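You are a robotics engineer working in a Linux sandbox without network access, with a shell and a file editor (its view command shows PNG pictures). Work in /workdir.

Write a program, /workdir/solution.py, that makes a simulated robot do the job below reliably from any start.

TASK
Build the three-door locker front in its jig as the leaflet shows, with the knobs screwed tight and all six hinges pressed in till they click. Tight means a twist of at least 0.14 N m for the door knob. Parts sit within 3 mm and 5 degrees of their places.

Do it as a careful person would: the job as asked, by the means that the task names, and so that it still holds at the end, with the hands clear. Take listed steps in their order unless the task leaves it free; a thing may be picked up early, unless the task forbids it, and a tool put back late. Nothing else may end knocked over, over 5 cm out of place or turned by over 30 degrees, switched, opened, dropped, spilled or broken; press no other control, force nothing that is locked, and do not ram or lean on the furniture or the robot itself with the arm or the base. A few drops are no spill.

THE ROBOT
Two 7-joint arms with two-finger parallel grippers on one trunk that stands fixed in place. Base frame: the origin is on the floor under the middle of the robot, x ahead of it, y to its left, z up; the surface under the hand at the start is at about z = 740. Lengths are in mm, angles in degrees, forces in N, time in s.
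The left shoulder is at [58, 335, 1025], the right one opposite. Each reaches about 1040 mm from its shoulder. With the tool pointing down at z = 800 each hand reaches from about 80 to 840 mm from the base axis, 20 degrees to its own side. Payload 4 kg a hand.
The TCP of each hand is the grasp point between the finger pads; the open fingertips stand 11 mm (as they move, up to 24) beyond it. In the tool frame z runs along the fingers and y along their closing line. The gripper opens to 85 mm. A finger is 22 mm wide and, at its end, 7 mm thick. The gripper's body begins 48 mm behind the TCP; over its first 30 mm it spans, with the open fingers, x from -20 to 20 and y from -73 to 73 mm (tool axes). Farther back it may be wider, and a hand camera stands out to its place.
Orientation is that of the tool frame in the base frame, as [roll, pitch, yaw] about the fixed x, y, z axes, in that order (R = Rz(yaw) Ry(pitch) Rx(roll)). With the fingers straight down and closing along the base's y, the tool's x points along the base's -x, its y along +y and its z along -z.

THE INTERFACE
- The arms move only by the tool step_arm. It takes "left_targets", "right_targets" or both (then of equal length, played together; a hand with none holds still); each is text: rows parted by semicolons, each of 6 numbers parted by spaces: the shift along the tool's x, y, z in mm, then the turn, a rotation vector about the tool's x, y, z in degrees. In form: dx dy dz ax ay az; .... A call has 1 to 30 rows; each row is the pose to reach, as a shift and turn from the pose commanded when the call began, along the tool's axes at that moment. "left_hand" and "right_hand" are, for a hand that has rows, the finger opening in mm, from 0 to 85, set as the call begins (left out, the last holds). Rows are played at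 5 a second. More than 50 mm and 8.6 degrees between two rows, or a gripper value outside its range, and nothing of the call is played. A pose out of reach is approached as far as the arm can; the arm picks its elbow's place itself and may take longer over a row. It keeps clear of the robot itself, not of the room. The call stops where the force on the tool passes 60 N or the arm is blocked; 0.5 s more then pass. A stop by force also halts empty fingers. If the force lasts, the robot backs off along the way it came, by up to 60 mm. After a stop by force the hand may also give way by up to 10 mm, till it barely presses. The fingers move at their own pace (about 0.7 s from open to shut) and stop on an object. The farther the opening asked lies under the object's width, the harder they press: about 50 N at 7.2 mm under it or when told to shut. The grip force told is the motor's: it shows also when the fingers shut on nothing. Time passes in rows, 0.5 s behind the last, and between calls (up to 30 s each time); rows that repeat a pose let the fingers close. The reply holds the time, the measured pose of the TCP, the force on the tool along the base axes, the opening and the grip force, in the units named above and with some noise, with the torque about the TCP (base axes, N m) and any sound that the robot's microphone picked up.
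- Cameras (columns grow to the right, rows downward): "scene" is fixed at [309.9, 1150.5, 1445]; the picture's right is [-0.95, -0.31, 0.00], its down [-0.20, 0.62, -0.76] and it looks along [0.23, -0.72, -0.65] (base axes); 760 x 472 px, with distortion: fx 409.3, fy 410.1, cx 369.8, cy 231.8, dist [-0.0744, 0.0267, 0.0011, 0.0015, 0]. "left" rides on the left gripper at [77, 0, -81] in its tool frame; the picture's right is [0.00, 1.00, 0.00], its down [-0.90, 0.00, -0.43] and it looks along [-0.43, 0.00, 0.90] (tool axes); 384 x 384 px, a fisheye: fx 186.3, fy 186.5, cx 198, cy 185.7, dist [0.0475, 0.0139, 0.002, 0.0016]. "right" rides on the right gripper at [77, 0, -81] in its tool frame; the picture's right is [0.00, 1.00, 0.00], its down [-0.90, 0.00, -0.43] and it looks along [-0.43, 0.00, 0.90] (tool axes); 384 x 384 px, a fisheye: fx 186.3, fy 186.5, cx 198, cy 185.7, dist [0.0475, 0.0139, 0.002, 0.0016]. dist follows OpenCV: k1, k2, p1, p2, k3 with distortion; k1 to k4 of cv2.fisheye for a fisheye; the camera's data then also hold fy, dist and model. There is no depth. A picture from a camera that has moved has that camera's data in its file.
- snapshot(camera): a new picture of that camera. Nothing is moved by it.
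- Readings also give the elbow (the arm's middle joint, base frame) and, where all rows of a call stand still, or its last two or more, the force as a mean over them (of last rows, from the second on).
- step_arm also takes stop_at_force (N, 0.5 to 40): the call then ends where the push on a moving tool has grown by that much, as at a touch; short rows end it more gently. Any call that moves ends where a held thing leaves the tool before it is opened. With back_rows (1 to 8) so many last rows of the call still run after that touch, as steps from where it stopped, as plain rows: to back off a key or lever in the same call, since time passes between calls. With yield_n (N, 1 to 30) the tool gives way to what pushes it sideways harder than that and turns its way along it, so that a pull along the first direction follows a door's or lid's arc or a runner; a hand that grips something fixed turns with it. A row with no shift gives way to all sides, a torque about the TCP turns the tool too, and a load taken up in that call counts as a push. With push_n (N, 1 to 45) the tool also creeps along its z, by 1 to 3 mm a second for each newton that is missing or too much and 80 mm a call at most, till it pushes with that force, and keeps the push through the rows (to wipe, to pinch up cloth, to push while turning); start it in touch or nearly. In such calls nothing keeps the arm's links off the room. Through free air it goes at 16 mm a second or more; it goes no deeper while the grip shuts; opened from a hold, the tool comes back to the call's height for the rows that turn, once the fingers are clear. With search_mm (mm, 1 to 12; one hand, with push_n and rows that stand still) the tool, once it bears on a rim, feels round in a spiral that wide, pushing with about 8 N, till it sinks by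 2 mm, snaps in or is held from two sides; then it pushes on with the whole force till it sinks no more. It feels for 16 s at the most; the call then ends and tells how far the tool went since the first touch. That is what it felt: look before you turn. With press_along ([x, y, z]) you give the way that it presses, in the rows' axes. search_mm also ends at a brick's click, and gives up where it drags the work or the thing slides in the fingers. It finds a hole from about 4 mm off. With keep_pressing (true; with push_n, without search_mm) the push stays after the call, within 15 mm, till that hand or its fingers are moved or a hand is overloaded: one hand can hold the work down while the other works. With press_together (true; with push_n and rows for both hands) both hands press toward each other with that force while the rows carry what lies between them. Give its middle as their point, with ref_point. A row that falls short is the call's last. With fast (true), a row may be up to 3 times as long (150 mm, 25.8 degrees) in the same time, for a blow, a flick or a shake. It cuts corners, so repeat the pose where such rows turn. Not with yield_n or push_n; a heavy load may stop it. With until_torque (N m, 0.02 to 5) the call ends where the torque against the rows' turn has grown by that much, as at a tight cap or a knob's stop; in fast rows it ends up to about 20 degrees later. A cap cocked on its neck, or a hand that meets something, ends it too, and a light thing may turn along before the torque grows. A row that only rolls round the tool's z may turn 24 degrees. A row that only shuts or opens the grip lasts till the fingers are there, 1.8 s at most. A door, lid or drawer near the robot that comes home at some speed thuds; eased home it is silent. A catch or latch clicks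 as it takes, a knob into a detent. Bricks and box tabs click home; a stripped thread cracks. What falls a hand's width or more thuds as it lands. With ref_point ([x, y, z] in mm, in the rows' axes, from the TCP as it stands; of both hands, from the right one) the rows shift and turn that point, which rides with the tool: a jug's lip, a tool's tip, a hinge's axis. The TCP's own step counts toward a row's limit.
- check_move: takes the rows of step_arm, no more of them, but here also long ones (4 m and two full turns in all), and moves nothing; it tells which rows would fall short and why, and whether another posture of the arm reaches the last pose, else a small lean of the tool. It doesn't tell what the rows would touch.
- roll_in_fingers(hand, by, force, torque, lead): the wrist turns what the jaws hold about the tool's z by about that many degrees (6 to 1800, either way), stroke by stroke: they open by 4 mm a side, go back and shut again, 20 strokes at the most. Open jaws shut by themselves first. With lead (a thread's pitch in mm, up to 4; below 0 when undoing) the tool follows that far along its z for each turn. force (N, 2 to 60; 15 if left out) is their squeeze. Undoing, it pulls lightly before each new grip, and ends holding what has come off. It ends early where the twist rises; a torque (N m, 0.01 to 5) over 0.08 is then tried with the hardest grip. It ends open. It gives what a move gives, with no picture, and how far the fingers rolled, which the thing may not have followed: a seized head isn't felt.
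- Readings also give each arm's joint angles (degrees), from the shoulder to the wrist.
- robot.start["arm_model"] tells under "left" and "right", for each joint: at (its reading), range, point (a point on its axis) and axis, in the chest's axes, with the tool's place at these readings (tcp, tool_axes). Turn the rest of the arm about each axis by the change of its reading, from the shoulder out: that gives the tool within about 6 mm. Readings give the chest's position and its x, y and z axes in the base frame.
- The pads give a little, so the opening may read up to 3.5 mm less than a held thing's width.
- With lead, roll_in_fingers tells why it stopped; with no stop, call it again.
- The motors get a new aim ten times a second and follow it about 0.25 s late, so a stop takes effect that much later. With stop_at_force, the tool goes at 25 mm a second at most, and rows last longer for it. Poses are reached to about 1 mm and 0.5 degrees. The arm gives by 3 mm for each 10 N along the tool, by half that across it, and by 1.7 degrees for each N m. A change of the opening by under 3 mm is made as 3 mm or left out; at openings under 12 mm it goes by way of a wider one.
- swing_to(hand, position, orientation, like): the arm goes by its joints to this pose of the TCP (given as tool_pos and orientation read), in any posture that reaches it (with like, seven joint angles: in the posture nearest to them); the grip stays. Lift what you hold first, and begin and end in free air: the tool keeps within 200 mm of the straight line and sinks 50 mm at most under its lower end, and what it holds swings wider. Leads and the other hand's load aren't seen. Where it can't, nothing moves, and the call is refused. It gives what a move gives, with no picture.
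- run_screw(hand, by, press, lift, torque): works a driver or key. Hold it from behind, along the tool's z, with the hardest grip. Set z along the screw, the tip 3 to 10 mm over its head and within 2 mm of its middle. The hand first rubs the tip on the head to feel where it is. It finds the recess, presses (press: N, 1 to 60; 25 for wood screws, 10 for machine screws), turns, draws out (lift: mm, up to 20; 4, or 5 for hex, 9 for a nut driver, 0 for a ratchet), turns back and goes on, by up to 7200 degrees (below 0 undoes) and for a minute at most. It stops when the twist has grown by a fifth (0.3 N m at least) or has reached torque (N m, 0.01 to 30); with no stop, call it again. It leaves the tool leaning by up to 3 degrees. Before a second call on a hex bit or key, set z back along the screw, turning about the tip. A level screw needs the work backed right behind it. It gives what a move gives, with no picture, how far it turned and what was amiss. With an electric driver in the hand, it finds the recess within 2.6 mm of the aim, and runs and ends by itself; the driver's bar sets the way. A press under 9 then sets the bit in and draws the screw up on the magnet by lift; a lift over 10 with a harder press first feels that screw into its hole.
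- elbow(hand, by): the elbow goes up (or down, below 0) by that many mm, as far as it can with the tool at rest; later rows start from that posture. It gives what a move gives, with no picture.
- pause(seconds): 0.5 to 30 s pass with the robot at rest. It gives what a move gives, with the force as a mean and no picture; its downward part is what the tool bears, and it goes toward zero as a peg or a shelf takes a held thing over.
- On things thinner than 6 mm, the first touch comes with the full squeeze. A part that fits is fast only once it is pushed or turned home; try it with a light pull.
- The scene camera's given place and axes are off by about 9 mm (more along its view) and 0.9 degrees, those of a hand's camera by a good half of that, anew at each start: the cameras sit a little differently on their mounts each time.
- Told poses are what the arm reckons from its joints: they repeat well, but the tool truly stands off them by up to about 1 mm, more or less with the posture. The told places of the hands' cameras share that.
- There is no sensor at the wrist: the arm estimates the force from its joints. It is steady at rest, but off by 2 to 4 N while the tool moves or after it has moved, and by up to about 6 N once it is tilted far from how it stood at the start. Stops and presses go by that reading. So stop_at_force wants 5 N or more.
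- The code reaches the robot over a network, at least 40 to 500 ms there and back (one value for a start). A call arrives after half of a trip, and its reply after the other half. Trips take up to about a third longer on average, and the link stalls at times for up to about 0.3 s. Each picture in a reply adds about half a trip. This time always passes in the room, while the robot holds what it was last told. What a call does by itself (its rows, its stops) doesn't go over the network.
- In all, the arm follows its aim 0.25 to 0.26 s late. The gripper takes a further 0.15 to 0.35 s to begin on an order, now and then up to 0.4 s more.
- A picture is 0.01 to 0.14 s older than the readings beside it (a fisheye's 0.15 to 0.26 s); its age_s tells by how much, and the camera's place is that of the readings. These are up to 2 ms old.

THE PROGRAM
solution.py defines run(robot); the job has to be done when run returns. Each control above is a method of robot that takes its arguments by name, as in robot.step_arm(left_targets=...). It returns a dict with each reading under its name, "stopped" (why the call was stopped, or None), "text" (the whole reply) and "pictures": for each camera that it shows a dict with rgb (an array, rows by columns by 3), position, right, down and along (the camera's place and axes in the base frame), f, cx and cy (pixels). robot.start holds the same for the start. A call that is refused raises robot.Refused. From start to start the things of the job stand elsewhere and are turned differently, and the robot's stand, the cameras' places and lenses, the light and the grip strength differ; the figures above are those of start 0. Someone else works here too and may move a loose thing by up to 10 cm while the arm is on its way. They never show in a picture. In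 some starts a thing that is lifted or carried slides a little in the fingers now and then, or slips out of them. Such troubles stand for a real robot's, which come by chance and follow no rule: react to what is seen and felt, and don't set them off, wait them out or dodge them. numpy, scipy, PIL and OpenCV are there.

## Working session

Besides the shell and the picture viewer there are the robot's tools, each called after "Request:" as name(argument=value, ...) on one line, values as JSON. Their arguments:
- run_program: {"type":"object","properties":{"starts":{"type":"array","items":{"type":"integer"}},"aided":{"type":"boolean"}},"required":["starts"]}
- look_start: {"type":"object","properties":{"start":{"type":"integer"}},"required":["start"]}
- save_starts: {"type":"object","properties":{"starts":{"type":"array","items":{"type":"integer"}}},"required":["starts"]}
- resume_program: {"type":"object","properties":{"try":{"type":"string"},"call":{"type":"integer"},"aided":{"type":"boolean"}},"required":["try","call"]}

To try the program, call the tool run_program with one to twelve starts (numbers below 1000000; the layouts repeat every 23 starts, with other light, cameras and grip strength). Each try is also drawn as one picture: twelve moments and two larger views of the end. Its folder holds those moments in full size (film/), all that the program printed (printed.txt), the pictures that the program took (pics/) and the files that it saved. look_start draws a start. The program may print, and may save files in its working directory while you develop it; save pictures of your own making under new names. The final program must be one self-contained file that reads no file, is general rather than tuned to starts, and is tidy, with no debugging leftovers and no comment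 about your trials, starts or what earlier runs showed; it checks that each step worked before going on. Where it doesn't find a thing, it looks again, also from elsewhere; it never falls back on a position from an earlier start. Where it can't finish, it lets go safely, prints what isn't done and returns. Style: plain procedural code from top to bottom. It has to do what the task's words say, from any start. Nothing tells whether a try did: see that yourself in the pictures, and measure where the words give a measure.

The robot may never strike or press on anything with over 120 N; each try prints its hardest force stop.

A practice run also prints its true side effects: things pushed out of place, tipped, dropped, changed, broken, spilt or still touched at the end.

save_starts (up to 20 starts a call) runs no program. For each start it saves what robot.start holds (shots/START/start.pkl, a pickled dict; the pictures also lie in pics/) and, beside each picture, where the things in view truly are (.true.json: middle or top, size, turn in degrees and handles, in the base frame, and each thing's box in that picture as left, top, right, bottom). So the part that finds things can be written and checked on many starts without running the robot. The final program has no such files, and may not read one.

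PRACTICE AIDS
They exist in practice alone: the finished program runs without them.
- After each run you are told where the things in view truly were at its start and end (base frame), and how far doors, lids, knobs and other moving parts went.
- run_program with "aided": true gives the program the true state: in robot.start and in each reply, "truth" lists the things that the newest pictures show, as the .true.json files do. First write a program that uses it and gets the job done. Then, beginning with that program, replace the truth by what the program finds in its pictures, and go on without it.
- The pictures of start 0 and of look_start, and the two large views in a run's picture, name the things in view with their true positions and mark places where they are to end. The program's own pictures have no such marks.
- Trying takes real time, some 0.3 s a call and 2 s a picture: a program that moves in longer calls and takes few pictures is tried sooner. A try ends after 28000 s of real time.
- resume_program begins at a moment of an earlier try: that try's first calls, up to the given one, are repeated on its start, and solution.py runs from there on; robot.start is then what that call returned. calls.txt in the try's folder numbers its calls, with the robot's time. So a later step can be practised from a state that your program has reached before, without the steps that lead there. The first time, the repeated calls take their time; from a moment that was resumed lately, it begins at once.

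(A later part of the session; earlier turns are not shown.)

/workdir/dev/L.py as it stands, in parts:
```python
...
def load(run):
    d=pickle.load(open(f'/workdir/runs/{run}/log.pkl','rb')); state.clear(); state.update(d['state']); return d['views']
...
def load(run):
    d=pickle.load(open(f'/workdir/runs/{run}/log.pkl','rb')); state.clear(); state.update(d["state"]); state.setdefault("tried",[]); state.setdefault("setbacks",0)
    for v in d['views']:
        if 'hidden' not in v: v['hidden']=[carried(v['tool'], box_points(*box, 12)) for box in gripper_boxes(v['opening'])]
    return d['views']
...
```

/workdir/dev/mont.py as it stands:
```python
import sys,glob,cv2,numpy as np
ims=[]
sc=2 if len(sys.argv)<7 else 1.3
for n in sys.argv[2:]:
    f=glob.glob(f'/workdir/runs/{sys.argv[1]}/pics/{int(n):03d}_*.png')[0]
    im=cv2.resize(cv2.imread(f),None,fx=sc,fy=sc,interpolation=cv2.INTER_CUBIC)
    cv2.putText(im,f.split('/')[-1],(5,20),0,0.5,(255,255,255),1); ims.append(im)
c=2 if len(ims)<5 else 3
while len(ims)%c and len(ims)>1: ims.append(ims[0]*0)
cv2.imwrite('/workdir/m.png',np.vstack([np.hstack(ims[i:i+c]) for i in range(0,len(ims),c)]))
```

Request:
run_program(starts=[301,303,305,311,312,313,316,317,318,319,320,321])

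```text
start 301: the simulator could not run this start; take another

start 303: the simulator could not run this start; take another

start 305: the program ran to its end; ended at 1706 s after 536 calls; force stops 0; side effects: none; picture: runs/028_start305/film.png
truly, at the start (base frame, mm): plain rail middle [335.0, 393.0, 749.0], turned -90.0 degrees; drilled rail middle [403.0, 367.0, 749.0], turned -88.0 degrees; stile middle [751.0, 864.0, 749.0], turned -32.0 degrees; stile middle [765.0, 511.0, 749.0], turned -7.0 degrees; stile middle [764.0, 216.0, 749.0], turned 14.0 degrees; stile middle [927.0, -4.0, 749.0], turned -69.0 degrees; locker door middle [430.0, 838.0, 777.0], turned -88.0 degrees; locker door middle [620.0, 838.0, 777.0], turned -93.0 degrees; locker door middle [590.0, -118.0, 777.0], turned -88.0 degrees; door knob middle [774.0, -86.0, 753.0], turned -113.0 degrees; door knob middle [720.0, -40.0, 753.0], turned -86.0 degrees; door knob middle [598.0, -240.0, 753.0], turned -97.0 degrees; knock-in hinge middle [375.0, -56.0, 755.0], turned -90.0 degrees; knock-in hinge middle [375.0, -118.0, 755.0], turned -90.0 degrees; knock-in hinge middle [375.0, -180.0, 755.0], turned -90.0 degrees; knock-in hinge middle [449.0, -56.0, 755.0], turned -90.0 degrees
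truly, at the end (base frame, mm): plain rail middle [507.0, 360.0, 758.0], turned -90.0 degrees; drilled rail middle [693.0, 360.0, 758.0], turned -90.0 degrees; stile middle [600.0, 654.0, 758.0], turned -90.0 degrees; stile middle [599.0, 458.0, 758.0], turned -90.0 degrees; stile middle [600.0, 262.0, 758.0], turned 90.0 degrees; stile middle [600.0, 66.0, 758.0], turned -90.0 degrees; locker door middle [600.0, 556.0, 763.0], turned -90.0 degrees; locker door middle [600.0, 360.0, 763.0], turned -90.0 degrees; locker door middle [600.0, 164.0, 763.0], turned -90.0 degrees; door knob middle [554.0, 556.0, 780.0], turned -112.0 degrees; door knob middle [554.0, 360.0, 780.0], turned -87.0 degrees; knock-in hinge middle [675.0, 604.0, 768.0], turned -90.0 degrees; knock-in hinge middle [675.0, 508.0, 768.0], turned -89.0 degrees; knock-in hinge middle [675.0, 408.0, 768.0], turned -90.0 degrees; knock-in hinge middle [675.0, 312.0, 768.0], turned -90.0 degrees; knock-in hinge middle [675.0, 116.0, 768.0], turned -90.0 degrees
The locker front is built.

start 311: the program did not end by itself; ended at 557 s after 287 calls; force stops 0; side effects: none; picture: runs/028_start311/film.png
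truly, at the start (base frame, mm): plain rail middle [284.0, 121.0, 749.0], turned -90.0 degrees; drilled rail middle [382.0, 144.0, 749.0], turned -91.0 degrees; stile middle [754.0, 565.0, 749.0], turned 180.0 degrees; stile middle [720.0, 303.0, 749.0], turned 5.0 degrees; stile middle [713.0, 27.0, 749.0], turned 1.0 degrees; stile middle [811.0, -171.0, 749.0], turned 103.0 degrees; locker door middle [380.0, 638.0, 777.0], turned -88.0 degrees; locker door middle [570.0, 638.0, 777.0], turned -93.0 degrees; locker door middle [540.0, -318.0, 777.0], turned -88.0 degrees; door knob middle [649.0, -218.0, 753.0], turned -91.0 degrees; door knob middle [653.0, -292.0, 753.0], turned -60.0 degrees; door knob middle [749.0, -396.0, 753.0], turned -109.0 degrees; knock-in hinge middle [325.0, -256.0, 755.0], turned -90.0 degrees; knock-in hinge middle [325.0, -318.0, 755.0], turned -90.0 degrees; knock-in hinge middle [325.0, -380.0, 755.0], turned -90.0 degrees; knock-in hinge middle [399.0, -256.0, 755.0], turned -90.0 degrees
truly, at the end (base frame, mm): plain rail middle [457.0, 160.0, 758.0], turned -90.0 degrees; drilled rail middle [643.0, 160.0, 758.0], turned -90.0 degrees; stile middle [550.0, 454.0, 758.0], turned 90.0 degrees; stile middle [551.0, 258.0, 758.0], turned 90.0 degrees; stile middle [550.0, 62.0, 758.0], turned 90.0 degrees; stile middle [550.0, -134.0, 758.0], turned 90.0 degrees; locker door middle [549.0, 356.0, 764.0], turned -90.0 degrees; locker door middle [550.0, 160.0, 764.0], turned -90.0 degrees; locker door middle [551.0, -36.0, 763.0], turned -91.0 degrees; door knob middle [649.0, -218.0, 753.0], turned -91.0 degrees; door knob middle [505.0, -35.0, 784.0], turned -60.0 degrees; door knob middle [749.0, -396.0, 753.0], turned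 -109.0 degrees; knock-in hinge middle [325.0, -256.0, 755.0], turned -90.0 degrees; knock-in hinge middle [325.0, -318.0, 755.0], turned -90.0 degrees; knock-in hinge middle [325.0, -380.0, 755.0], turned -90.0 degrees; knock-in hinge middle [399.0, -256.0, 755.0], turned -90.0 degrees
Setback: a stile did not come up with the fingers.
Setback: the fingers met something at a stile.

start 312: the program ran to its end; ended at 1829 s after 604 calls; force stops 0; side effects: none; picture: runs/028_start312/film.png
truly, at the start (base frame, mm): plain rail middle [364.0, 280.0, 749.0], turned -89.0 degrees; drilled rail middle [432.0, 277.0, 749.0], turned -89.0 degrees; stile middle [820.0, 697.0, 749.0], turned -156.0 degrees; stile middle [772.0, 440.0, 749.0], turned -10.0 degrees; stile middle [766.0, 175.0, 749.0], turned -3.0 degrees; stile middle [815.0, -263.0, 749.0], turned 172.0 degrees; locker door middle [430.0, 738.0, 777.0], turned -88.0 degrees; locker door middle [620.0, 738.0, 777.0], turned -93.0 degrees; locker door middle [590.0, -218.0, 777.0], turned -88.0 degrees; door knob middle [840.0, -63.0, 753.0], turned 179.0 degrees; door knob middle [728.0, -157.0, 753.0], turned -90.0 degrees; door knob middle [670.0, -335.0, 753.0], turned -85.0 degrees; knock-in hinge middle [375.0, -156.0, 755.0], turned -90.0 degrees; knock-in hinge middle [375.0, -218.0, 755.0], turned -90.0 degrees; knock-in hinge middle [375.0, -280.0, 755.0], turned -90.0 degrees; knock-in hinge middle [449.0, -156.0, 755.0], turned -90.0 degrees
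truly, at the end (base frame, mm): plain rail middle [507.0, 260.0, 758.0], turned -90.0 degrees; drilled rail middle [693.0, 260.0, 758.0], turned -90.0 degrees; stile middle [600.0, 555.0, 758.0], turned 90.0 degrees; stile middle [600.0, 358.0, 758.0], turned -90.0 degrees; stile middle [600.0, 162.0, 758.0], turned 90.0 degrees; stile middle [600.0, -34.0, 758.0], turned 90.0 degrees; locker door middle [600.0, 260.0, 763.0], turned -90.0 degrees; locker door middle [600.0, 456.0, 763.0], turned -90.0 degrees; locker door middle [600.0, 64.0, 763.0], turned -90.0 degrees; door knob middle [554.0, 456.0, 780.0], turned 145.0 degrees; door knob middle [554.0, 64.0, 780.0], turned -89.0 degrees; door knob middle [554.0, 260.0, 780.0], turned 77.0 degrees; knock-in hinge middle [675.0, 308.0, 768.0], turned -91.0 degrees; knock-in hinge middle [675.0, 408.0, 768.0], turned -89.0 degrees; knock-in hinge middle [675.0, 504.0, 768.0], turned -90.0 degrees; knock-in hinge middle [675.0, 212.0, 768.0], turned -90.0 degrees
Setback: a stile did not come up with the fingers.
Setback: a door does not sit in the fingers as it should.
Setback: the right hand did not get where it was sent (stopped in row 7 (right hand): the held thing left the tool; the commanded pose is now the measured one).
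The locker front is built.

start 313: the program ran to its end; ended at 1892 s after 656 calls; force stops 0; side effects: none; picture: runs/028_start313/film.png
truly, at the start (base frame, mm): plain rail middle [299.0, 214.0, 749.0], turned -91.0 degrees; drilled rail middle [384.0, 208.0, 749.0], turned 89.0 degrees; stile middle [831.0, 652.0, 749.0], turned 56.0 degrees; stile middle [832.0, 513.0, 749.0], turned 104.0 degrees; stile middle [710.0, 97.0, 749.0], turned -2.0 degrees; stile middle [805.0, -208.0, 749.0], turned 21.0 degrees; locker door middle [380.0, 688.0, 777.0], turned -88.0 degrees; locker door middle [570.0, 688.0, 777.0], turned -93.0 degrees; locker door middle [540.0, -268.0, 777.0], turned -88.0 degrees; door knob middle [708.0, -134.0, 753.0], turned -80.0 degrees; door knob middle [697.0, -215.0, 753.0], turned -110.0 degrees; door knob middle [673.0, -292.0, 753.0], turned -113.0 degrees; knock-in hinge middle [325.0, -206.0, 755.0], turned -90.0 degrees; knock-in hinge middle [325.0, -268.0, 755.0], turned -90.0 degrees; knock-in hinge middle [325.0, -330.0, 755.0], turned -90.0 degrees; knock-in hinge middle [399.0, -206.0, 755.0], turned -90.0 degrees
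truly, at the end (base frame, mm): plain rail middle [457.0, 211.0, 758.0], turned -90.0 degrees; drilled rail middle [643.0, 210.0, 758.0], turned -90.0 degrees; stile middle [550.0, 505.0, 758.0], turned 90.0 degrees; stile middle [550.0, 308.0, 758.0], turned 90.0 degrees; stile middle [551.0, 112.0, 758.0], turned -90.0 degrees; stile middle [549.0, -84.0, 758.0], turned -90.0 degrees; locker door middle [550.0, 210.0, 764.0], turned -90.0 degrees; locker door middle [550.0, 406.0, 763.0], turned -90.0 degrees; locker door middle [550.0, 15.0, 763.0], turned -90.0 degrees; door knob middle [504.0, 210.0, 780.0], turned -78.0 degrees; door knob middle [504.0, 406.0, 780.0], turned -110.0 degrees; door knob middle [504.0, 15.0, 780.0], turned -112.0 degrees; knock-in hinge middle [625.0, 454.0, 768.0], turned -90.0 degrees; knock-in hinge middle [625.0, 358.0, 768.0], turned -90.0 degrees; knock-in hinge middle [625.0, 62.0, 768.0], turned -91.0 degrees; knock-in hinge middle [625.0, 162.0, 768.0], turned -90.0 degrees
Setback: the left hand did not get where it was sent (stopped in row 6 (left hand): the held thing left the tool; the commanded pose is now the measured one).
Setback: the left hand did not get where it was sent (stopped in row 9 (left hand): the held thing left the tool; the commanded pose is now the measured one).
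Setback: a hinge did not come up with the fingers.
Setback: the left hand did not get where it was sent (stopped in row 12 (left hand): the held thing left the tool; the commanded pose is now the measured one).
Setback: the fingers missed a hinge.
Setback: the fingers missed a hinge.
The locker front is built.

start 316: the simulator could not run this start; take another

start 317: the program ran to its end; ended at 1733 s after 563 calls; force stops 0; side effects: none; picture: runs/028_start317/film.png
truly, at the start (base frame, mm): plain rail middle [300.0, 299.0, 749.0], turned -88.0 degrees; drilled rail middle [396.0, 241.0, 749.0], turned -90.0 degrees; stile middle [855.0, 659.0, 749.0], turned 18.0 degrees; stile middle [749.0, 379.0, 749.0], turned -6.0 degrees; stile middle [724.0, 107.0, 749.0], turned 2.0 degrees; stile middle [729.0, -210.0, 749.0], turned -175.0 degrees; locker door middle [380.0, 738.0, 777.0], turned -88.0 degrees; locker door middle [570.0, 738.0, 777.0], turned -93.0 degrees; locker door middle [540.0, -218.0, 777.0], turned -88.0 degrees; door knob middle [661.0, -154.0, 753.0], turned -76.0 degrees; door knob middle [651.0, -208.0, 753.0], turned -89.0 degrees; door knob middle [662.0, -271.0, 753.0], turned -156.0 degrees; knock-in hinge middle [325.0, -156.0, 755.0], turned -90.0 degrees; knock-in hinge middle [325.0, -218.0, 755.0], turned -90.0 degrees; knock-in hinge middle [325.0, -280.0, 755.0], turned -90.0 degrees; knock-in hinge middle [399.0, -156.0, 755.0], turned -90.0 degrees
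truly, at the end (base frame, mm): plain rail middle [456.0, 261.0, 758.0], turned -90.0 degrees; drilled rail middle [643.0, 260.0, 758.0], turned -90.0 degrees; stile middle [549.0, 555.0, 758.0], turned -90.0 degrees; stile middle [550.0, 358.0, 758.0], turned -90.0 degrees; stile middle [551.0, 162.0, 758.0], turned 90.0 degrees; stile middle [549.0, -34.0, 758.0], turned -90.0 degrees; locker door middle [550.0, 261.0, 763.0], turned -90.0 degrees; locker door middle [550.0, 457.0, 763.0], turned -90.0 degrees; locker door middle [550.0, 65.0, 763.0], turned -90.0 degrees; door knob middle [504.0, 456.0, 780.0], turned -75.0 degrees; door knob middle [504.0, 261.0, 780.0], turned -89.0 degrees; knock-in hinge middle [625.0, 408.0, 768.0], turned -89.0 degrees; knock-in hinge middle [625.0, 504.0, 768.0], turned -91.0 degrees; knock-in hinge middle [625.0, 308.0, 768.0], turned -91.0 degrees; knock-in hinge middle [625.0, 212.0, 768.0], turned -89.0 degrees
Setback: a stile did not come up with the fingers.
The locker front is built.

start 318: the program ran to its end; ended at 1891 s after 563 calls; force stops 0; side effects: none; picture: runs/028_start318/film.png
truly, at the start (base frame, mm): plain rail middle [309.0, 225.0, 749.0], turned -92.0 degrees; drilled rail middle [389.0, 244.0, 749.0], turned -87.0 degrees; stile middle [724.0, 716.0, 749.0], turned -9.0 degrees; stile middle [729.0, 379.0, 749.0], turned -14.0 degrees; stile middle [744.0, 140.0, 749.0], turned -16.0 degrees; stile middle [788.0, -128.0, 749.0], turned -45.0 degrees; locker door middle [380.0, 738.0, 777.0], turned -88.0 degrees; locker door middle [570.0, 738.0, 777.0], turned -93.0 degrees; locker door middle [540.0, -218.0, 777.0], turned -88.0 degrees; door knob middle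 [656.0, -118.0, 753.0], turned -122.0 degrees; door knob middle [651.0, -191.0, 753.0], turned 162.0 degrees; door knob middle [685.0, -290.0, 753.0], turned -81.0 degrees; knock-in hinge middle [325.0, -156.0, 755.0], turned -90.0 degrees; knock-in hinge middle [325.0, -218.0, 755.0], turned -90.0 degrees; knock-in hinge middle [325.0, -280.0, 755.0], turned -90.0 degrees; knock-in hinge middle [399.0, -156.0, 755.0], turned -90.0 degrees
truly, at the end (base frame, mm): plain rail middle [456.0, 261.0, 758.0], turned -90.0 degrees; drilled rail middle [643.0, 260.0, 758.0], turned -90.0 degrees; stile middle [549.0, 555.0, 758.0], turned -90.0 degrees; stile middle [550.0, 358.0, 758.0], turned -90.0 degrees; stile middle [550.0, 162.0, 758.0], turned -90.0 degrees; stile middle [550.0, -34.0, 758.0], turned -90.0 degrees; locker door middle [550.0, 260.0, 763.0], turned -90.0 degrees; locker door middle [550.0, 456.0, 763.0], turned -90.0 degrees; locker door middle [550.0, 64.0, 763.0], turned -90.0 degrees; door knob middle [504.0, 261.0, 780.0], turned -122.0 degrees; door knob middle [504.0, 65.0, 780.0], turned 163.0 degrees; door knob middle [504.0, 456.0, 780.0], turned -93.0 degrees; knock-in hinge middle [625.0, 408.0, 768.0], turned -88.0 degrees; knock-in hinge middle [625.0, 504.0, 768.0], turned -90.0 degrees; knock-in hinge middle [625.0, 308.0, 768.0], turned -91.0 degrees; knock-in hinge middle [625.0, 212.0, 768.0], turned -91.0 degrees
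Setback: a knob is not where it was.
The locker front is built.

start 319: the program ran to its end; ended at 2213 s after 699 calls; force stops 0; side effects: none; picture: runs/028_start319/film.png
truly, at the start (base frame, mm): plain rail middle [253.0, 199.0, 749.0], turned -87.0 degrees; drilled rail middle [346.0, 206.0, 749.0], turned -90.0 degrees; stile middle [674.0, 654.0, 749.0], turned -169.0 degrees; stile middle [683.0, 379.0, 749.0], turned -15.0 degrees; stile middle [679.0, 52.0, 749.0], turned 10.0 degrees; stile middle [739.0, -205.0, 749.0], turned -137.0 degrees; locker door middle [330.0, 688.0, 777.0], turned -88.0 degrees; locker door middle [520.0, 688.0, 777.0], turned -93.0 degrees; locker door middle [490.0, -268.0, 777.0], turned -88.0 degrees; door knob middle [602.0, -190.0, 753.0], turned -1.0 degrees; door knob middle [618.0, -255.0, 753.0], turned -92.0 degrees; door knob middle [637.0, -331.0, 753.0], turned -93.0 degrees; knock-in hinge middle [275.0, -206.0, 755.0], turned -90.0 degrees; knock-in hinge middle [275.0, -268.0, 755.0], turned -90.0 degrees; knock-in hinge middle [275.0, -330.0, 755.0], turned -90.0 degrees; knock-in hinge middle [349.0, -206.0, 755.0], turned -90.0 degrees
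truly, at the end (base frame, mm): plain rail middle [407.0, 211.0, 758.0], turned -90.0 degrees; drilled rail middle [593.0, 210.0, 758.0], turned -90.0 degrees; stile middle [499.0, 504.0, 758.0], turned -90.0 degrees; stile middle [500.0, 308.0, 758.0], turned -90.0 degrees; stile middle [500.0, 112.0, 758.0], turned 90.0 degrees; stile middle [501.0, -84.0, 758.0], turned -90.0 degrees; locker door middle [500.0, 210.0, 763.0], turned -90.0 degrees; locker door middle [500.0, 405.0, 763.0], turned -90.0 degrees; locker door middle [500.0, 14.0, 763.0], turned -90.0 degrees; door knob middle [454.0, 210.0, 780.0], turned 96.0 degrees; door knob middle [454.0, 405.0, 780.0], turned 83.0 degrees; door knob middle [454.0, 14.0, 780.0], turned -146.0 degrees; knock-in hinge middle [575.0, 454.0, 768.0], turned -88.0 degrees; knock-in hinge middle [575.0, 358.0, 768.0], turned -89.0 degrees; knock-in hinge middle [575.0, 258.0, 768.0], turned -91.0 degrees; knock-in hinge middle [575.0, 162.0, 768.0], turned -90.0 degrees
Setback: the left hand did not get where it was sent (stopped in row 5 (left hand): the held thing left the tool; the commanded pose is now the measured one).
Setback: a stile does not sit in the fingers as it should.
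Setback: a stile is not where it was.
Setback: the right hand did not get where it was sent (stopped in row 4 (right hand): the held thing left the tool; the commanded pose is now the measured one).
Setback: a knob did not come up with the fingers.
Setback: a knob did not come up with the fingers.
The locker front is built.

start 320: the program ran to its end; ended at 1708 s after 520 calls; force stops 0; side effects: none; picture: runs/028_start320/film.png
truly, at the start (base frame, mm): plain rail middle [281.0, 481.0, 749.0], turned -88.0 degrees; drilled rail middle [371.0, 266.0, 749.0], turned -89.0 degrees; stile middle [780.0, 619.0, 749.0], turned -123.0 degrees; stile middle [715.0, 397.0, 749.0], turned -5.0 degrees; stile middle [705.0, 128.0, 749.0], turned 5.0 degrees; stile middle [826.0, -80.0, 749.0], turned 30.0 degrees; locker door middle [380.0, 738.0, 777.0], turned -88.0 degrees; locker door middle [570.0, 738.0, 777.0], turned -93.0 degrees; locker door middle [540.0, -218.0, 777.0], turned -88.0 degrees; door knob middle [723.0, -88.0, 753.0], turned -87.0 degrees; door knob middle [666.0, -119.0, 753.0], turned -73.0 degrees; door knob middle [707.0, -174.0, 753.0], turned -102.0 degrees; knock-in hinge middle [325.0, -156.0, 755.0], turned -90.0 degrees; knock-in hinge middle [325.0, -218.0, 755.0], turned -90.0 degrees; knock-in hinge middle [325.0, -280.0, 755.0], turned -90.0 degrees; knock-in hinge middle [399.0, -156.0, 755.0], turned -90.0 degrees
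truly, at the end (base frame, mm): plain rail middle [456.0, 261.0, 758.0], turned -90.0 degrees; drilled rail middle [643.0, 261.0, 758.0], turned -90.0 degrees; stile middle [550.0, 555.0, 758.0], turned -90.0 degrees; stile middle [549.0, 358.0, 758.0], turned -90.0 degrees; stile middle [549.0, 162.0, 758.0], turned 90.0 degrees; stile middle [550.0, -34.0, 758.0], turned 90.0 degrees; locker door middle [550.0, 260.0, 763.0], turned -90.0 degrees; locker door middle [550.0, 456.0, 763.0], turned -90.0 degrees; locker door middle [551.0, 64.0, 763.0], turned -90.0 degrees; door knob middle [504.0, 456.0, 780.0], turned -85.0 degrees; door knob middle [505.0, 64.0, 780.0], turned -72.0 degrees; door knob middle [504.0, 260.0, 780.0], turned -101.0 degrees; knock-in hinge middle [625.0, 408.0, 768.0], turned -89.0 degrees; knock-in hinge middle [625.0, 504.0, 768.0], turned -91.0 degrees; knock-in hinge middle [625.0, 308.0, 768.0], turned -89.0 degrees; knock-in hinge middle [625.0, 212.0, 768.0], turned -90.0 degrees
The locker front is built.

start 321: the program ran to its end; ended at 1758 s after 553 calls; force stops 0; side effects: none; picture: runs/028_start321/film.png
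truly, at the start (base frame, mm): plain rail middle [251.0, 144.0, 749.0], turned -91.0 degrees; drilled rail middle [337.0, 128.0, 749.0], turned -88.0 degrees; stile middle [686.0, 635.0, 749.0], turned -153.0 degrees; stile middle [677.0, 352.0, 749.0], turned 11.0 degrees; stile middle [662.0, 98.0, 749.0], turned -13.0 degrees; stile middle [736.0, -235.0, 749.0], turned 152.0 degrees; locker door middle [330.0, 638.0, 777.0], turned -88.0 degrees; locker door middle [520.0, 638.0, 777.0], turned -93.0 degrees; locker door middle [490.0, -318.0, 777.0], turned -88.0 degrees; door knob middle [631.0, -257.0, 753.0], turned -96.0 degrees; door knob middle [626.0, -312.0, 753.0], turned -98.0 degrees; door knob middle [651.0, -398.0, 753.0], turned -74.0 degrees; knock-in hinge middle [275.0, -256.0, 755.0], turned -90.0 degrees; knock-in hinge middle [275.0, -318.0, 755.0], turned -90.0 degrees; knock-in hinge middle [275.0, -380.0, 755.0], turned -90.0 degrees; knock-in hinge middle [349.0, -256.0, 755.0], turned -90.0 degrees
truly, at the end (base frame, mm): plain rail middle [407.0, 160.0, 758.0], turned -90.0 degrees; drilled rail middle [593.0, 161.0, 758.0], turned -90.0 degrees; stile middle [499.0, 454.0, 758.0], turned -90.0 degrees; stile middle [499.0, 258.0, 758.0], turned 90.0 degrees; stile middle [499.0, 62.0, 758.0], turned -90.0 degrees; stile middle [499.0, -134.0, 758.0], turned 90.0 degrees; locker door middle [500.0, 356.0, 763.0], turned -90.0 degrees; locker door middle [500.0, 160.0, 763.0], turned -90.0 degrees; locker door middle [500.0, -36.0, 763.0], turned -90.0 degrees; door knob middle [454.0, 357.0, 780.0], turned -95.0 degrees; door knob middle [454.0, -36.0, 780.0], turned -98.0 degrees; door knob middle [454.0, 160.0, 780.0],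 turned -73.0 degrees; knock-in hinge middle [575.0, 405.0, 768.0], turned -88.0 degrees; knock-in hinge middle [575.0, 309.0, 768.0], turned -89.0 degrees; knock-in hinge middle [575.0, 113.0, 768.0], turned -90.0 degrees; knock-in hinge middle [575.0, 209.0, 768.0], turned -90.0 degrees
Setback: the fingers met something at a stile.
The locker front is built.
```

```bash
cd /workdir; for r in runs/028_*; do echo $r $(ls $r | tr '\n' ' ') $(ls $r/pics/*.png 2>/dev/null| wc -l) $(tail -1 $r/calls.txt 2>/dev/null); done; tail -14 runs/028_start311/calls.txt; cat runs/028_start311/printed.txt; ls runs/028_start311/pics | tail -4;  ls runs/028_start301/pics | tail -2; ls runs/028_start303/pics | tail -2; ls runs/028_start316/pics | tail -2;  ls runs/026_start236/pics | tail -2; for r in runs/0*; do [ -f $r/calls.txt ] || echo -n "$r $(ls $r/pics/*.png 2>/dev/null | wc -l); "; done
```

```text
runs/028_start301 pics printed.txt solution.py 93
runs/028_start303 pics printed.txt solution.py 78
runs/028_start305 calls.txt film film.png log.pkl moves.txt notes.txt pics printed.txt solution.py 106 536 1705.6 s step_arm
runs/028_start311 calls.txt film film.png pics printed.txt solution.py 90 287 557.2 s roll_in_fingers
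runs/028_start312 calls.txt film film.png log.pkl moves.txt notes.txt pics printed.txt solution.py 131 604 1828.5 s step_arm
runs/028_start313 calls.txt film film.png log.pkl moves.txt notes.txt pics printed.txt solution.py 146 656 1891.6 s step_arm
runs/028_start316 pics printed.txt solution.py 97
runs/028_start317 calls.txt film film.png log.pkl moves.txt notes.txt pics printed.txt solution.py 118 563 1733.0 s step_arm
runs/028_start318 calls.txt film film.png log.pkl moves.txt notes.txt pics printed.txt solution.py 125 563 1890.8 s step_arm
runs/028_start319 calls.txt film film.png log.pkl moves.txt notes.txt pics printed.txt solution.py 162 699 2212.8 s step_arm
runs/028_start320 calls.txt film film.png log.pkl moves.txt notes.txt pics printed.txt solution.py 105 520 1708.0 s step_arm
runs/028_start321 calls.txt film film.png log.pkl moves.txt notes.txt pics printed.txt solution.py 119 553 1758.3 s step_arm
274 451.6 s step_arm
275 456.2 s step_arm
276 456.3 s snapshot
277 459.4 s step_arm
278 459.4 s snapshot
279 460.9 s step_arm
280 463.3 s step_arm
281 465.1 s step_arm
282 466.9 s step_arm
283 473.9 s step_arm
284 474.9 s step_arm
285 476.7 s step_arm
286 494.3 s step_arm
287 557.2 s roll_in_fingers
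Setback: a stile did not come up with the fingers.
Setback: the fingers met something at a stile.
315_right.json
315_right.png
317_right.json
317_right.png
416_right.json
416_right.png
350_right.json
350_right.png
402_left.json
402_left.png
578_right.json
578_right.png
runs/002_start1 3; runs/023_start20 107; runs/023_start30 69; runs/023_start33 72; runs/026_start236 140; runs/028_start301 93; runs/028_start303 78; runs/028_start316 97; 
```

```bash
cd /workdir; for s in 301 303 316; do echo "-- $s"; cat runs/028_start$s/printed.txt | cut -c1-200; done; echo -- 236; cat runs/026_start236/printed.txt | cut -c1-200; free -m; cat /sys/fs/cgroup/memory.max /sys/fs/cgroup/memory.peak /sys/fs/cgroup/memory.events 2>/dev/null; df -h /workdir /tmp | cat; du -sh runs
```

```text
-- 301
Setback: the right hand did not get where it was sent (stopped in row 14 (right hand): the held thing left the tool; the commanded pose is now the measured one).
-- 303
-- 316
-- 236
Setback: a stile did not come up with the fingers.
Setback: the left hand did not get where it was sent (stopped in row 7 (left hand): the held thing left the tool; the commanded pose is now the measured one).
Setback: a hinge is not where it was.
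Setback: a hinge is not where it was.
Setback: a hinge is not where it was.
Setback: a hinge is not where it was.
Setback: a hinge is not where it was.
Setback: a hinge is not where it was.
Setback: a hinge is not where it was.
               total        used        free      shared  buff/cache   available
Mem:            3984         372        3466          13         377        3612
Swap:              0           0           0
Filesystem      Size  Used Avail Use% Mounted on
/dev/vda        252G  5.7G   76G   7% /
/dev/vda        252G  5.7G   76G   7% /
4.2G	runs
```

```bash
cd /workdir; ls runs/026_start236/pics/*.png | sed 's/.*\///' | tail -52 | tr '\n' ' '; python3 - <<'E'
import json,glob
for f in sorted(glob.glob('/workdir/runs/026_start236/pics/*.json'))[-52:]:
    j=json.load(open(f)); print(f.split('/')[-1][:5],[round(v) for v in j['position']],j['along'],end='; ')
E
```

```text
429_left.png 431_left.png 438_left.png 445_left.png 452_left.png 455_left.png 465_right.png 467_right.png 469_right.png 471_right.png 475_left.png 477_left.png 480_right.png 482_right.png 484_right.png 486_right.png 490_left.png 492_left.png 495_right.png 497_right.png 499_right.png 501_right.png 504_left.png 506_left.png 511_right.png 513_right.png 515_right.png 517_right.png 521_left.png 523_left.png 526_right.png 528_right.png 530_right.png 532_right.png 535_left.png 537_left.png 541_right.png 543_right.png 545_right.png 547_right.png 550_left.png 552_left.png 558_right.png 560_right.png 562_right.png 564_right.png 567_left.png 569_left.png 572_right.png 574_right.png 576_right.png 578_right.png 429_l [690, 212, 898] [-0.4335, -0.0044, -0.9012]; 431_l [525, -119, 929] [-0.4286, 0.005, -0.9034]; 438_l [751, 210, 901] [-0.4342, 0.013, -0.9007]; 445_l [690, 211, 898] [-0.4288, -0.0007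, -0.9034]; 452_l [689, 114, 897] [-0.4327, 0.0068, -0.9014]; 455_l [526, -180, 931] [-0.429, -0.002, -0.9033]; 465_r [566, -50, 1031] [-0.3735, -0.2119, -0.9031]; 467_r [596, -159, 914] [-0.3812, -0.2002, -0.9026]; 469_r [506, -102, 914] [-0.3816, -0.1999, -0.9025]; 471_r [508, 9, 914] [-0.3798, -0.2031, -0.9025]; 475_l [692, 114, 919] [-0.4261, 0.0031, -0.9047]; 477_l [585, -103, 947] [-0.432, -0.0046, -0.9019]; 480_r [542, -86, 1049] [-0.3823, -0.2022, -0.9017]; 482_r [599, -162, 934] [-0.383, -0.1941, -0.9032]; 484_r [507, -103, 934] [-0.3784, -0.1974, -0.9044]; 486_r [512, 7, 932] [-0.3825, -0.2041, -0.9012]; 490_l [695, 115, 939] [-0.4281, -0.0038, -0.9038]; 492_l [584, -103, 966] [-0.4279, -0.0032, -0.9038]; 495_r [537, -88, 1011] [-0.3831, -0.1953, -0.9028]; 497_r [594, -165, 893] [-0.3799, -0.2016, -0.9028]; 499_r [503, -105, 893] [-0.384, -0.1967, -0.9021]; 501_r [508, 4, 894] [-0.3837, -0.1966, -0.9023]; 504_l [688, 115, 895] [-0.4294, 0.003, -0.9032]; 506_l [585, -103, 926] [-0.4327, -0.0027, -0.9015]; 511_r [539, -88, 1032] [-0.3776, -0.194, -0.9054]; 513_r [596, -163, 913] [-0.3815, -0.2, -0.9025]; 515_r [506, -103, 914] [-0.3813, -0.1999, -0.9025]; 517_r [510, 5, 913] [-0.3883, -0.1981, -0.9]; 521_l [692, 115, 916] [-0.4296, 0.0038, -0.903]; 523_l [584, -104, 946] [-0.4327, -0.0018, -0.9016]; 526_r [540, -86, 1050] [-0.3789, -0.1971, -0.9043]; 528_r [599, -163, 933] [-0.383, -0.1976, -0.9024]; 530_r [507, -102, 934] [-0.3805, -0.201, -0.9027]; 532_r [513, 6, 934] [-0.3824, -0.1974, -0.9027]; 535_l [695, 116, 937] [-0.4307, -0.0002, -0.9025]; 537_l [585, -103, 967] [-0.4356, -0.0061, -0.9001]; 541_r [536, -87, 1012] [-0.3792, -0.1964, -0.9042]; 543_r [594, -165, 894] [-0.379, -0.1965, -0.9043]; 545_r [503, -105, 893] [-0.384, -0.2029, -0.9008]; 547_r [508,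 5, 893] [-0.3836, -0.2011, -0.9013]; 550_l [691, 116, 894] [-0.4378, -0.0019, -0.8991]; 552_l [584, -105, 927] [-0.4246, 0.0016, -0.9054]; 558_r [539, -87, 1029] [-0.3816, -0.1992, -0.9026]; 560_r [597, -163, 914] [-0.3818, -0.1992, -0.9025]; 562_r [506, -104, 914] [-0.3775, -0.1978, -0.9047]; 564_r [510, 5, 912] [-0.3868, -0.2009, -0.9]; 567_l [692, 115, 916] [-0.4326, -0.0003, -0.9016]; 569_l [586, -103, 947] [-0.4349, -0.0036, -0.9005]; 572_r [544, -86, 1049] [-0.3836, -0.1974, -0.9022]; 574_r [599, -162, 933] [-0.3836, -0.1974, -0.9022]; 576_r [507, -102, 933] [-0.3824, -0.2006, -0.902]; 578_r [512, 7, 933] [-0.3823, -0.2005, -0.9021]; 
```

```bash
cd /workdir; python3 dev/mont.py 026_start236 465 469 477 506
```

```text
(no output)
```

View /workdir/m.png

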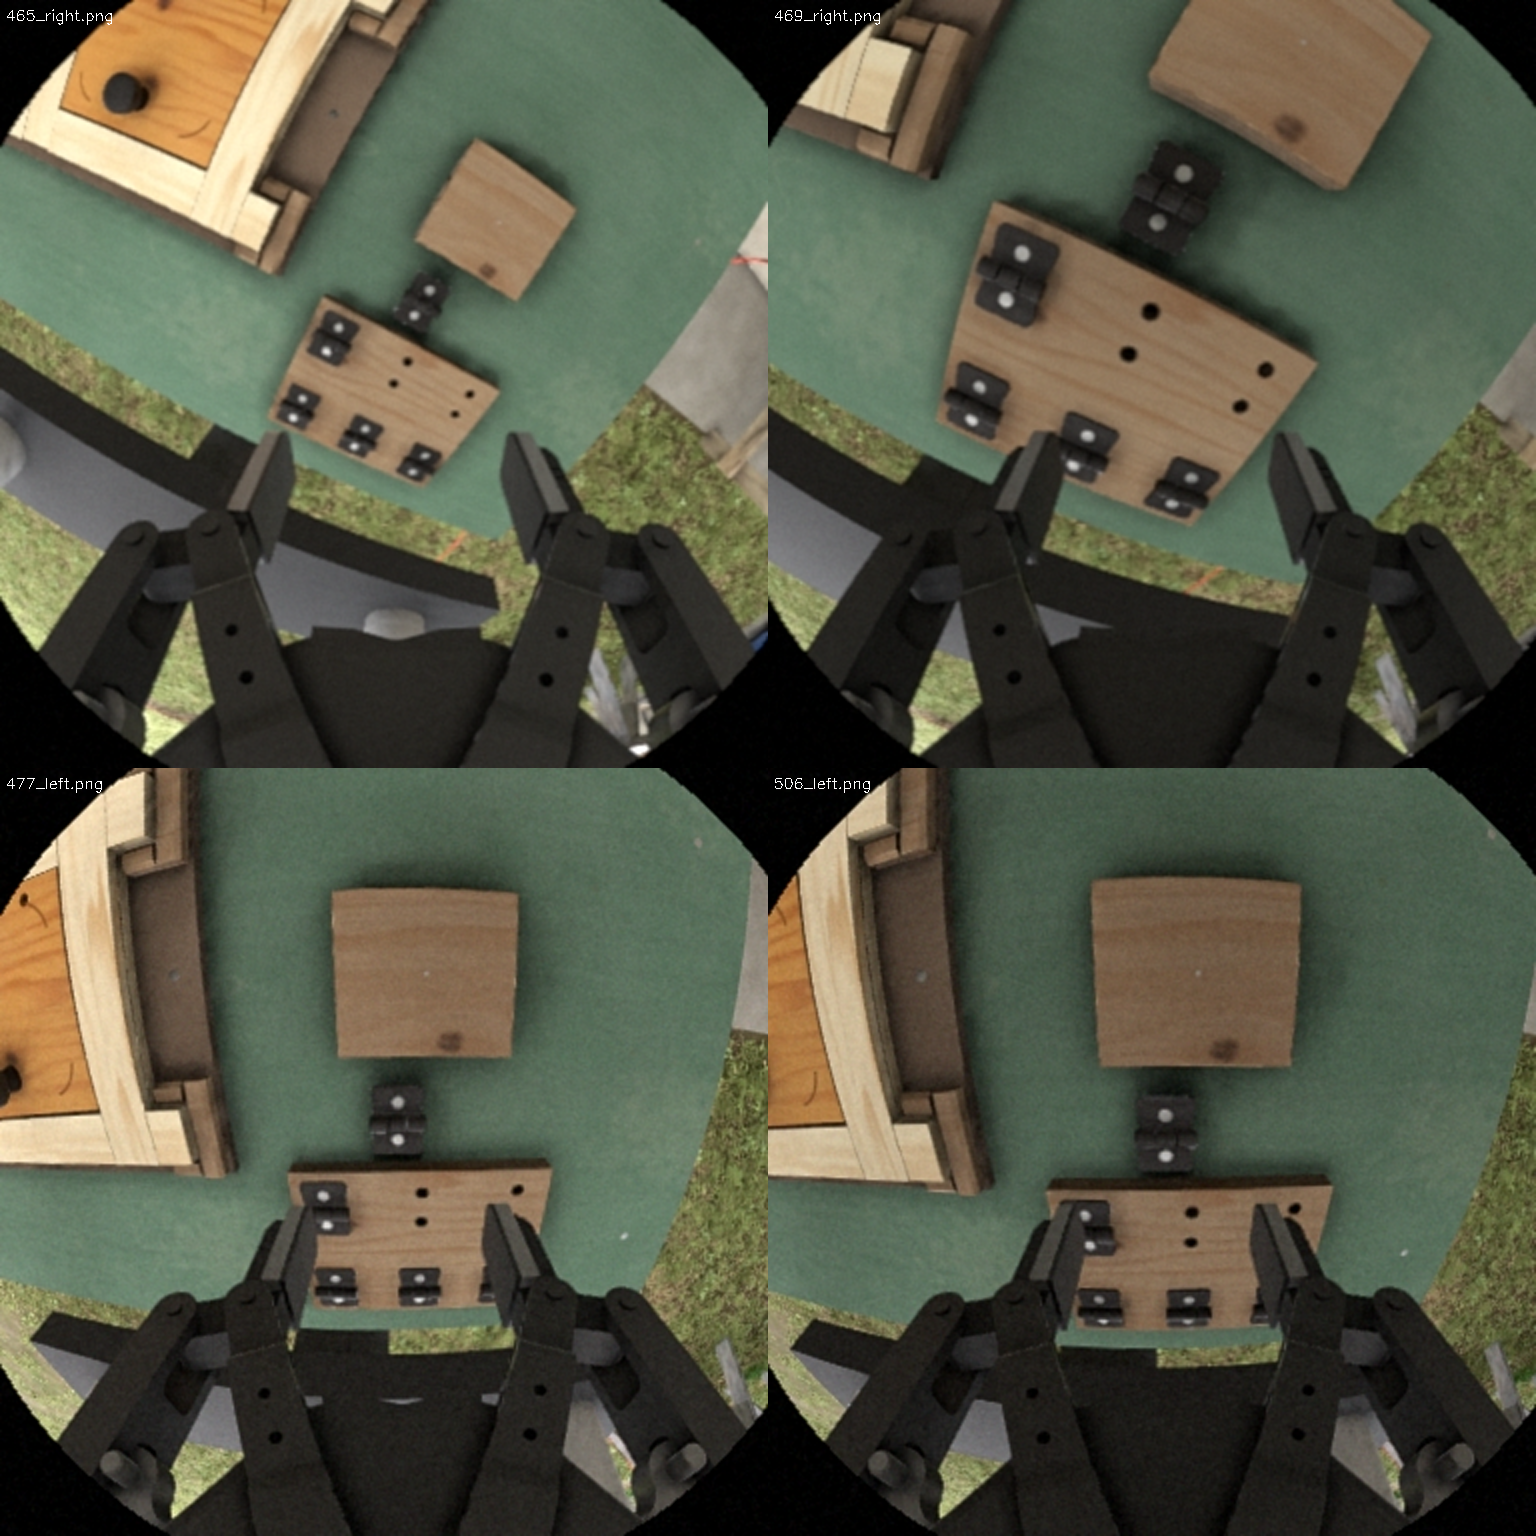

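```bash
cd /workdir; cat src/45_tumbled.py
```

```text
# --------------------------------------------------------------------- small parts in any pose

def body_of(kind):
    return np.vstack([points for points, _ in PIECES[kind]])


def lowest(kind, pose):
    return carried(pose, body_of(kind))[:, 2].min()


def set_on(kind, pose, floor):
    return shifted(pose, dz=floor - lowest(kind, pose))


def likeness(views, kind, pose):
    """How well a small part at this pose matches the black in the views, from 0 to 1."""
    common, total = 0.0, 1.0
    for view in views:
        camera = camera_of(view)
        centre = pixels(view, pose[:3, 3], camera).round()
        drawn = np.zeros((303, 303), np.uint8)
        for points, black in PIECES[kind][::1 if carried(inv(pose), camera[:3, 3])[2] > 0 else -1]:
            outline = cv2.convexHull(((pixels(view, carried(pose, points), camera) - centre) * 3 + 151.5).astype(np.int32))
            cv2.fillConvexPoly(drawn, outline, 255 * black)
        drawn = cv2.resize(drawn, (101, 101), interpolation=cv2.INTER_AREA)
        seen, clear = (cv2.getRectSubPix(image, drawn.shape, centre) for image in (colour_maps(view)["black"], clear_pixels(view)))
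        near = (cv2.dilate(drawn, np.ones((11, 11))) > 0) & (clear > 0)
        drawn, seen = cv2.GaussianBlur(drawn, (0, 0), 0.7)[near] / 255, seen[near]
        common, total = common + np.minimum(drawn, seen).sum(), total + np.maximum(drawn, seen).sum()
    return common / total


def match(views, kind, pose, sizes, axes=range(6)):
    """Shifts and turns a small part along the base's axes, in ever smaller steps, to fit the views."""
    best = likeness(views, kind, pose)
    for size in sizes:
        before = -1
        while best > before + 0.002:
            before = best
            for axis, sign in product(axes, (1, -1)):
                step = np.eye(6)[axis] * sign * size
                trial = frame(pose[:3, 3] + step[:3], turn(4 * step[3:]) @ pose[:3, :3])
                trial[2, 3] += max(TABLE - lowest(kind, trial), 0)
                pose, best = best_of([(pose, best), (trial, likeness(views, kind, trial))])
    return pose, best


def match_any_rest(views, kind, rough):
    """Fits a small part to views of several sides: at rest on a level face in any way, or else leaning."""
    place = match(views, kind, rough, (8, 4, 2), (0, 1, 2))[0]
    floor, results = floor_under(place), []
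    for rest in RESTS[kind]:
        yaws = (0,) if kind == "knob" and rest[1] % 180 == 0 else range(0, 360, 30)
        poses = [set_on(kind, frame(place[:3, 3], turn((0, 0, yaw)) @ turn(rest)), floor) for yaw in yaws]
        if kind == "hinge" and not any(rest):
            poses += [shifted(pose, dz=-9) for pose in poses if floor > BOARD]
        tried = sorted((match(views, kind, pose, (4,), (0, 1)) for pose in poses), key=lambda result: -result[1])
        results += [match(views, kind, pose, (2, 1, 0.5), (0, 1, 5)) for pose, _ in tried[:3]]
    results.sort(key=lambda result: -result[1])
    leaning, share = best_of(match(views, kind, pose, (2, 1, 0.5)) for pose, _ in results[:4])
    return best_of([results[0], (leaning, share - 0.06)])
```

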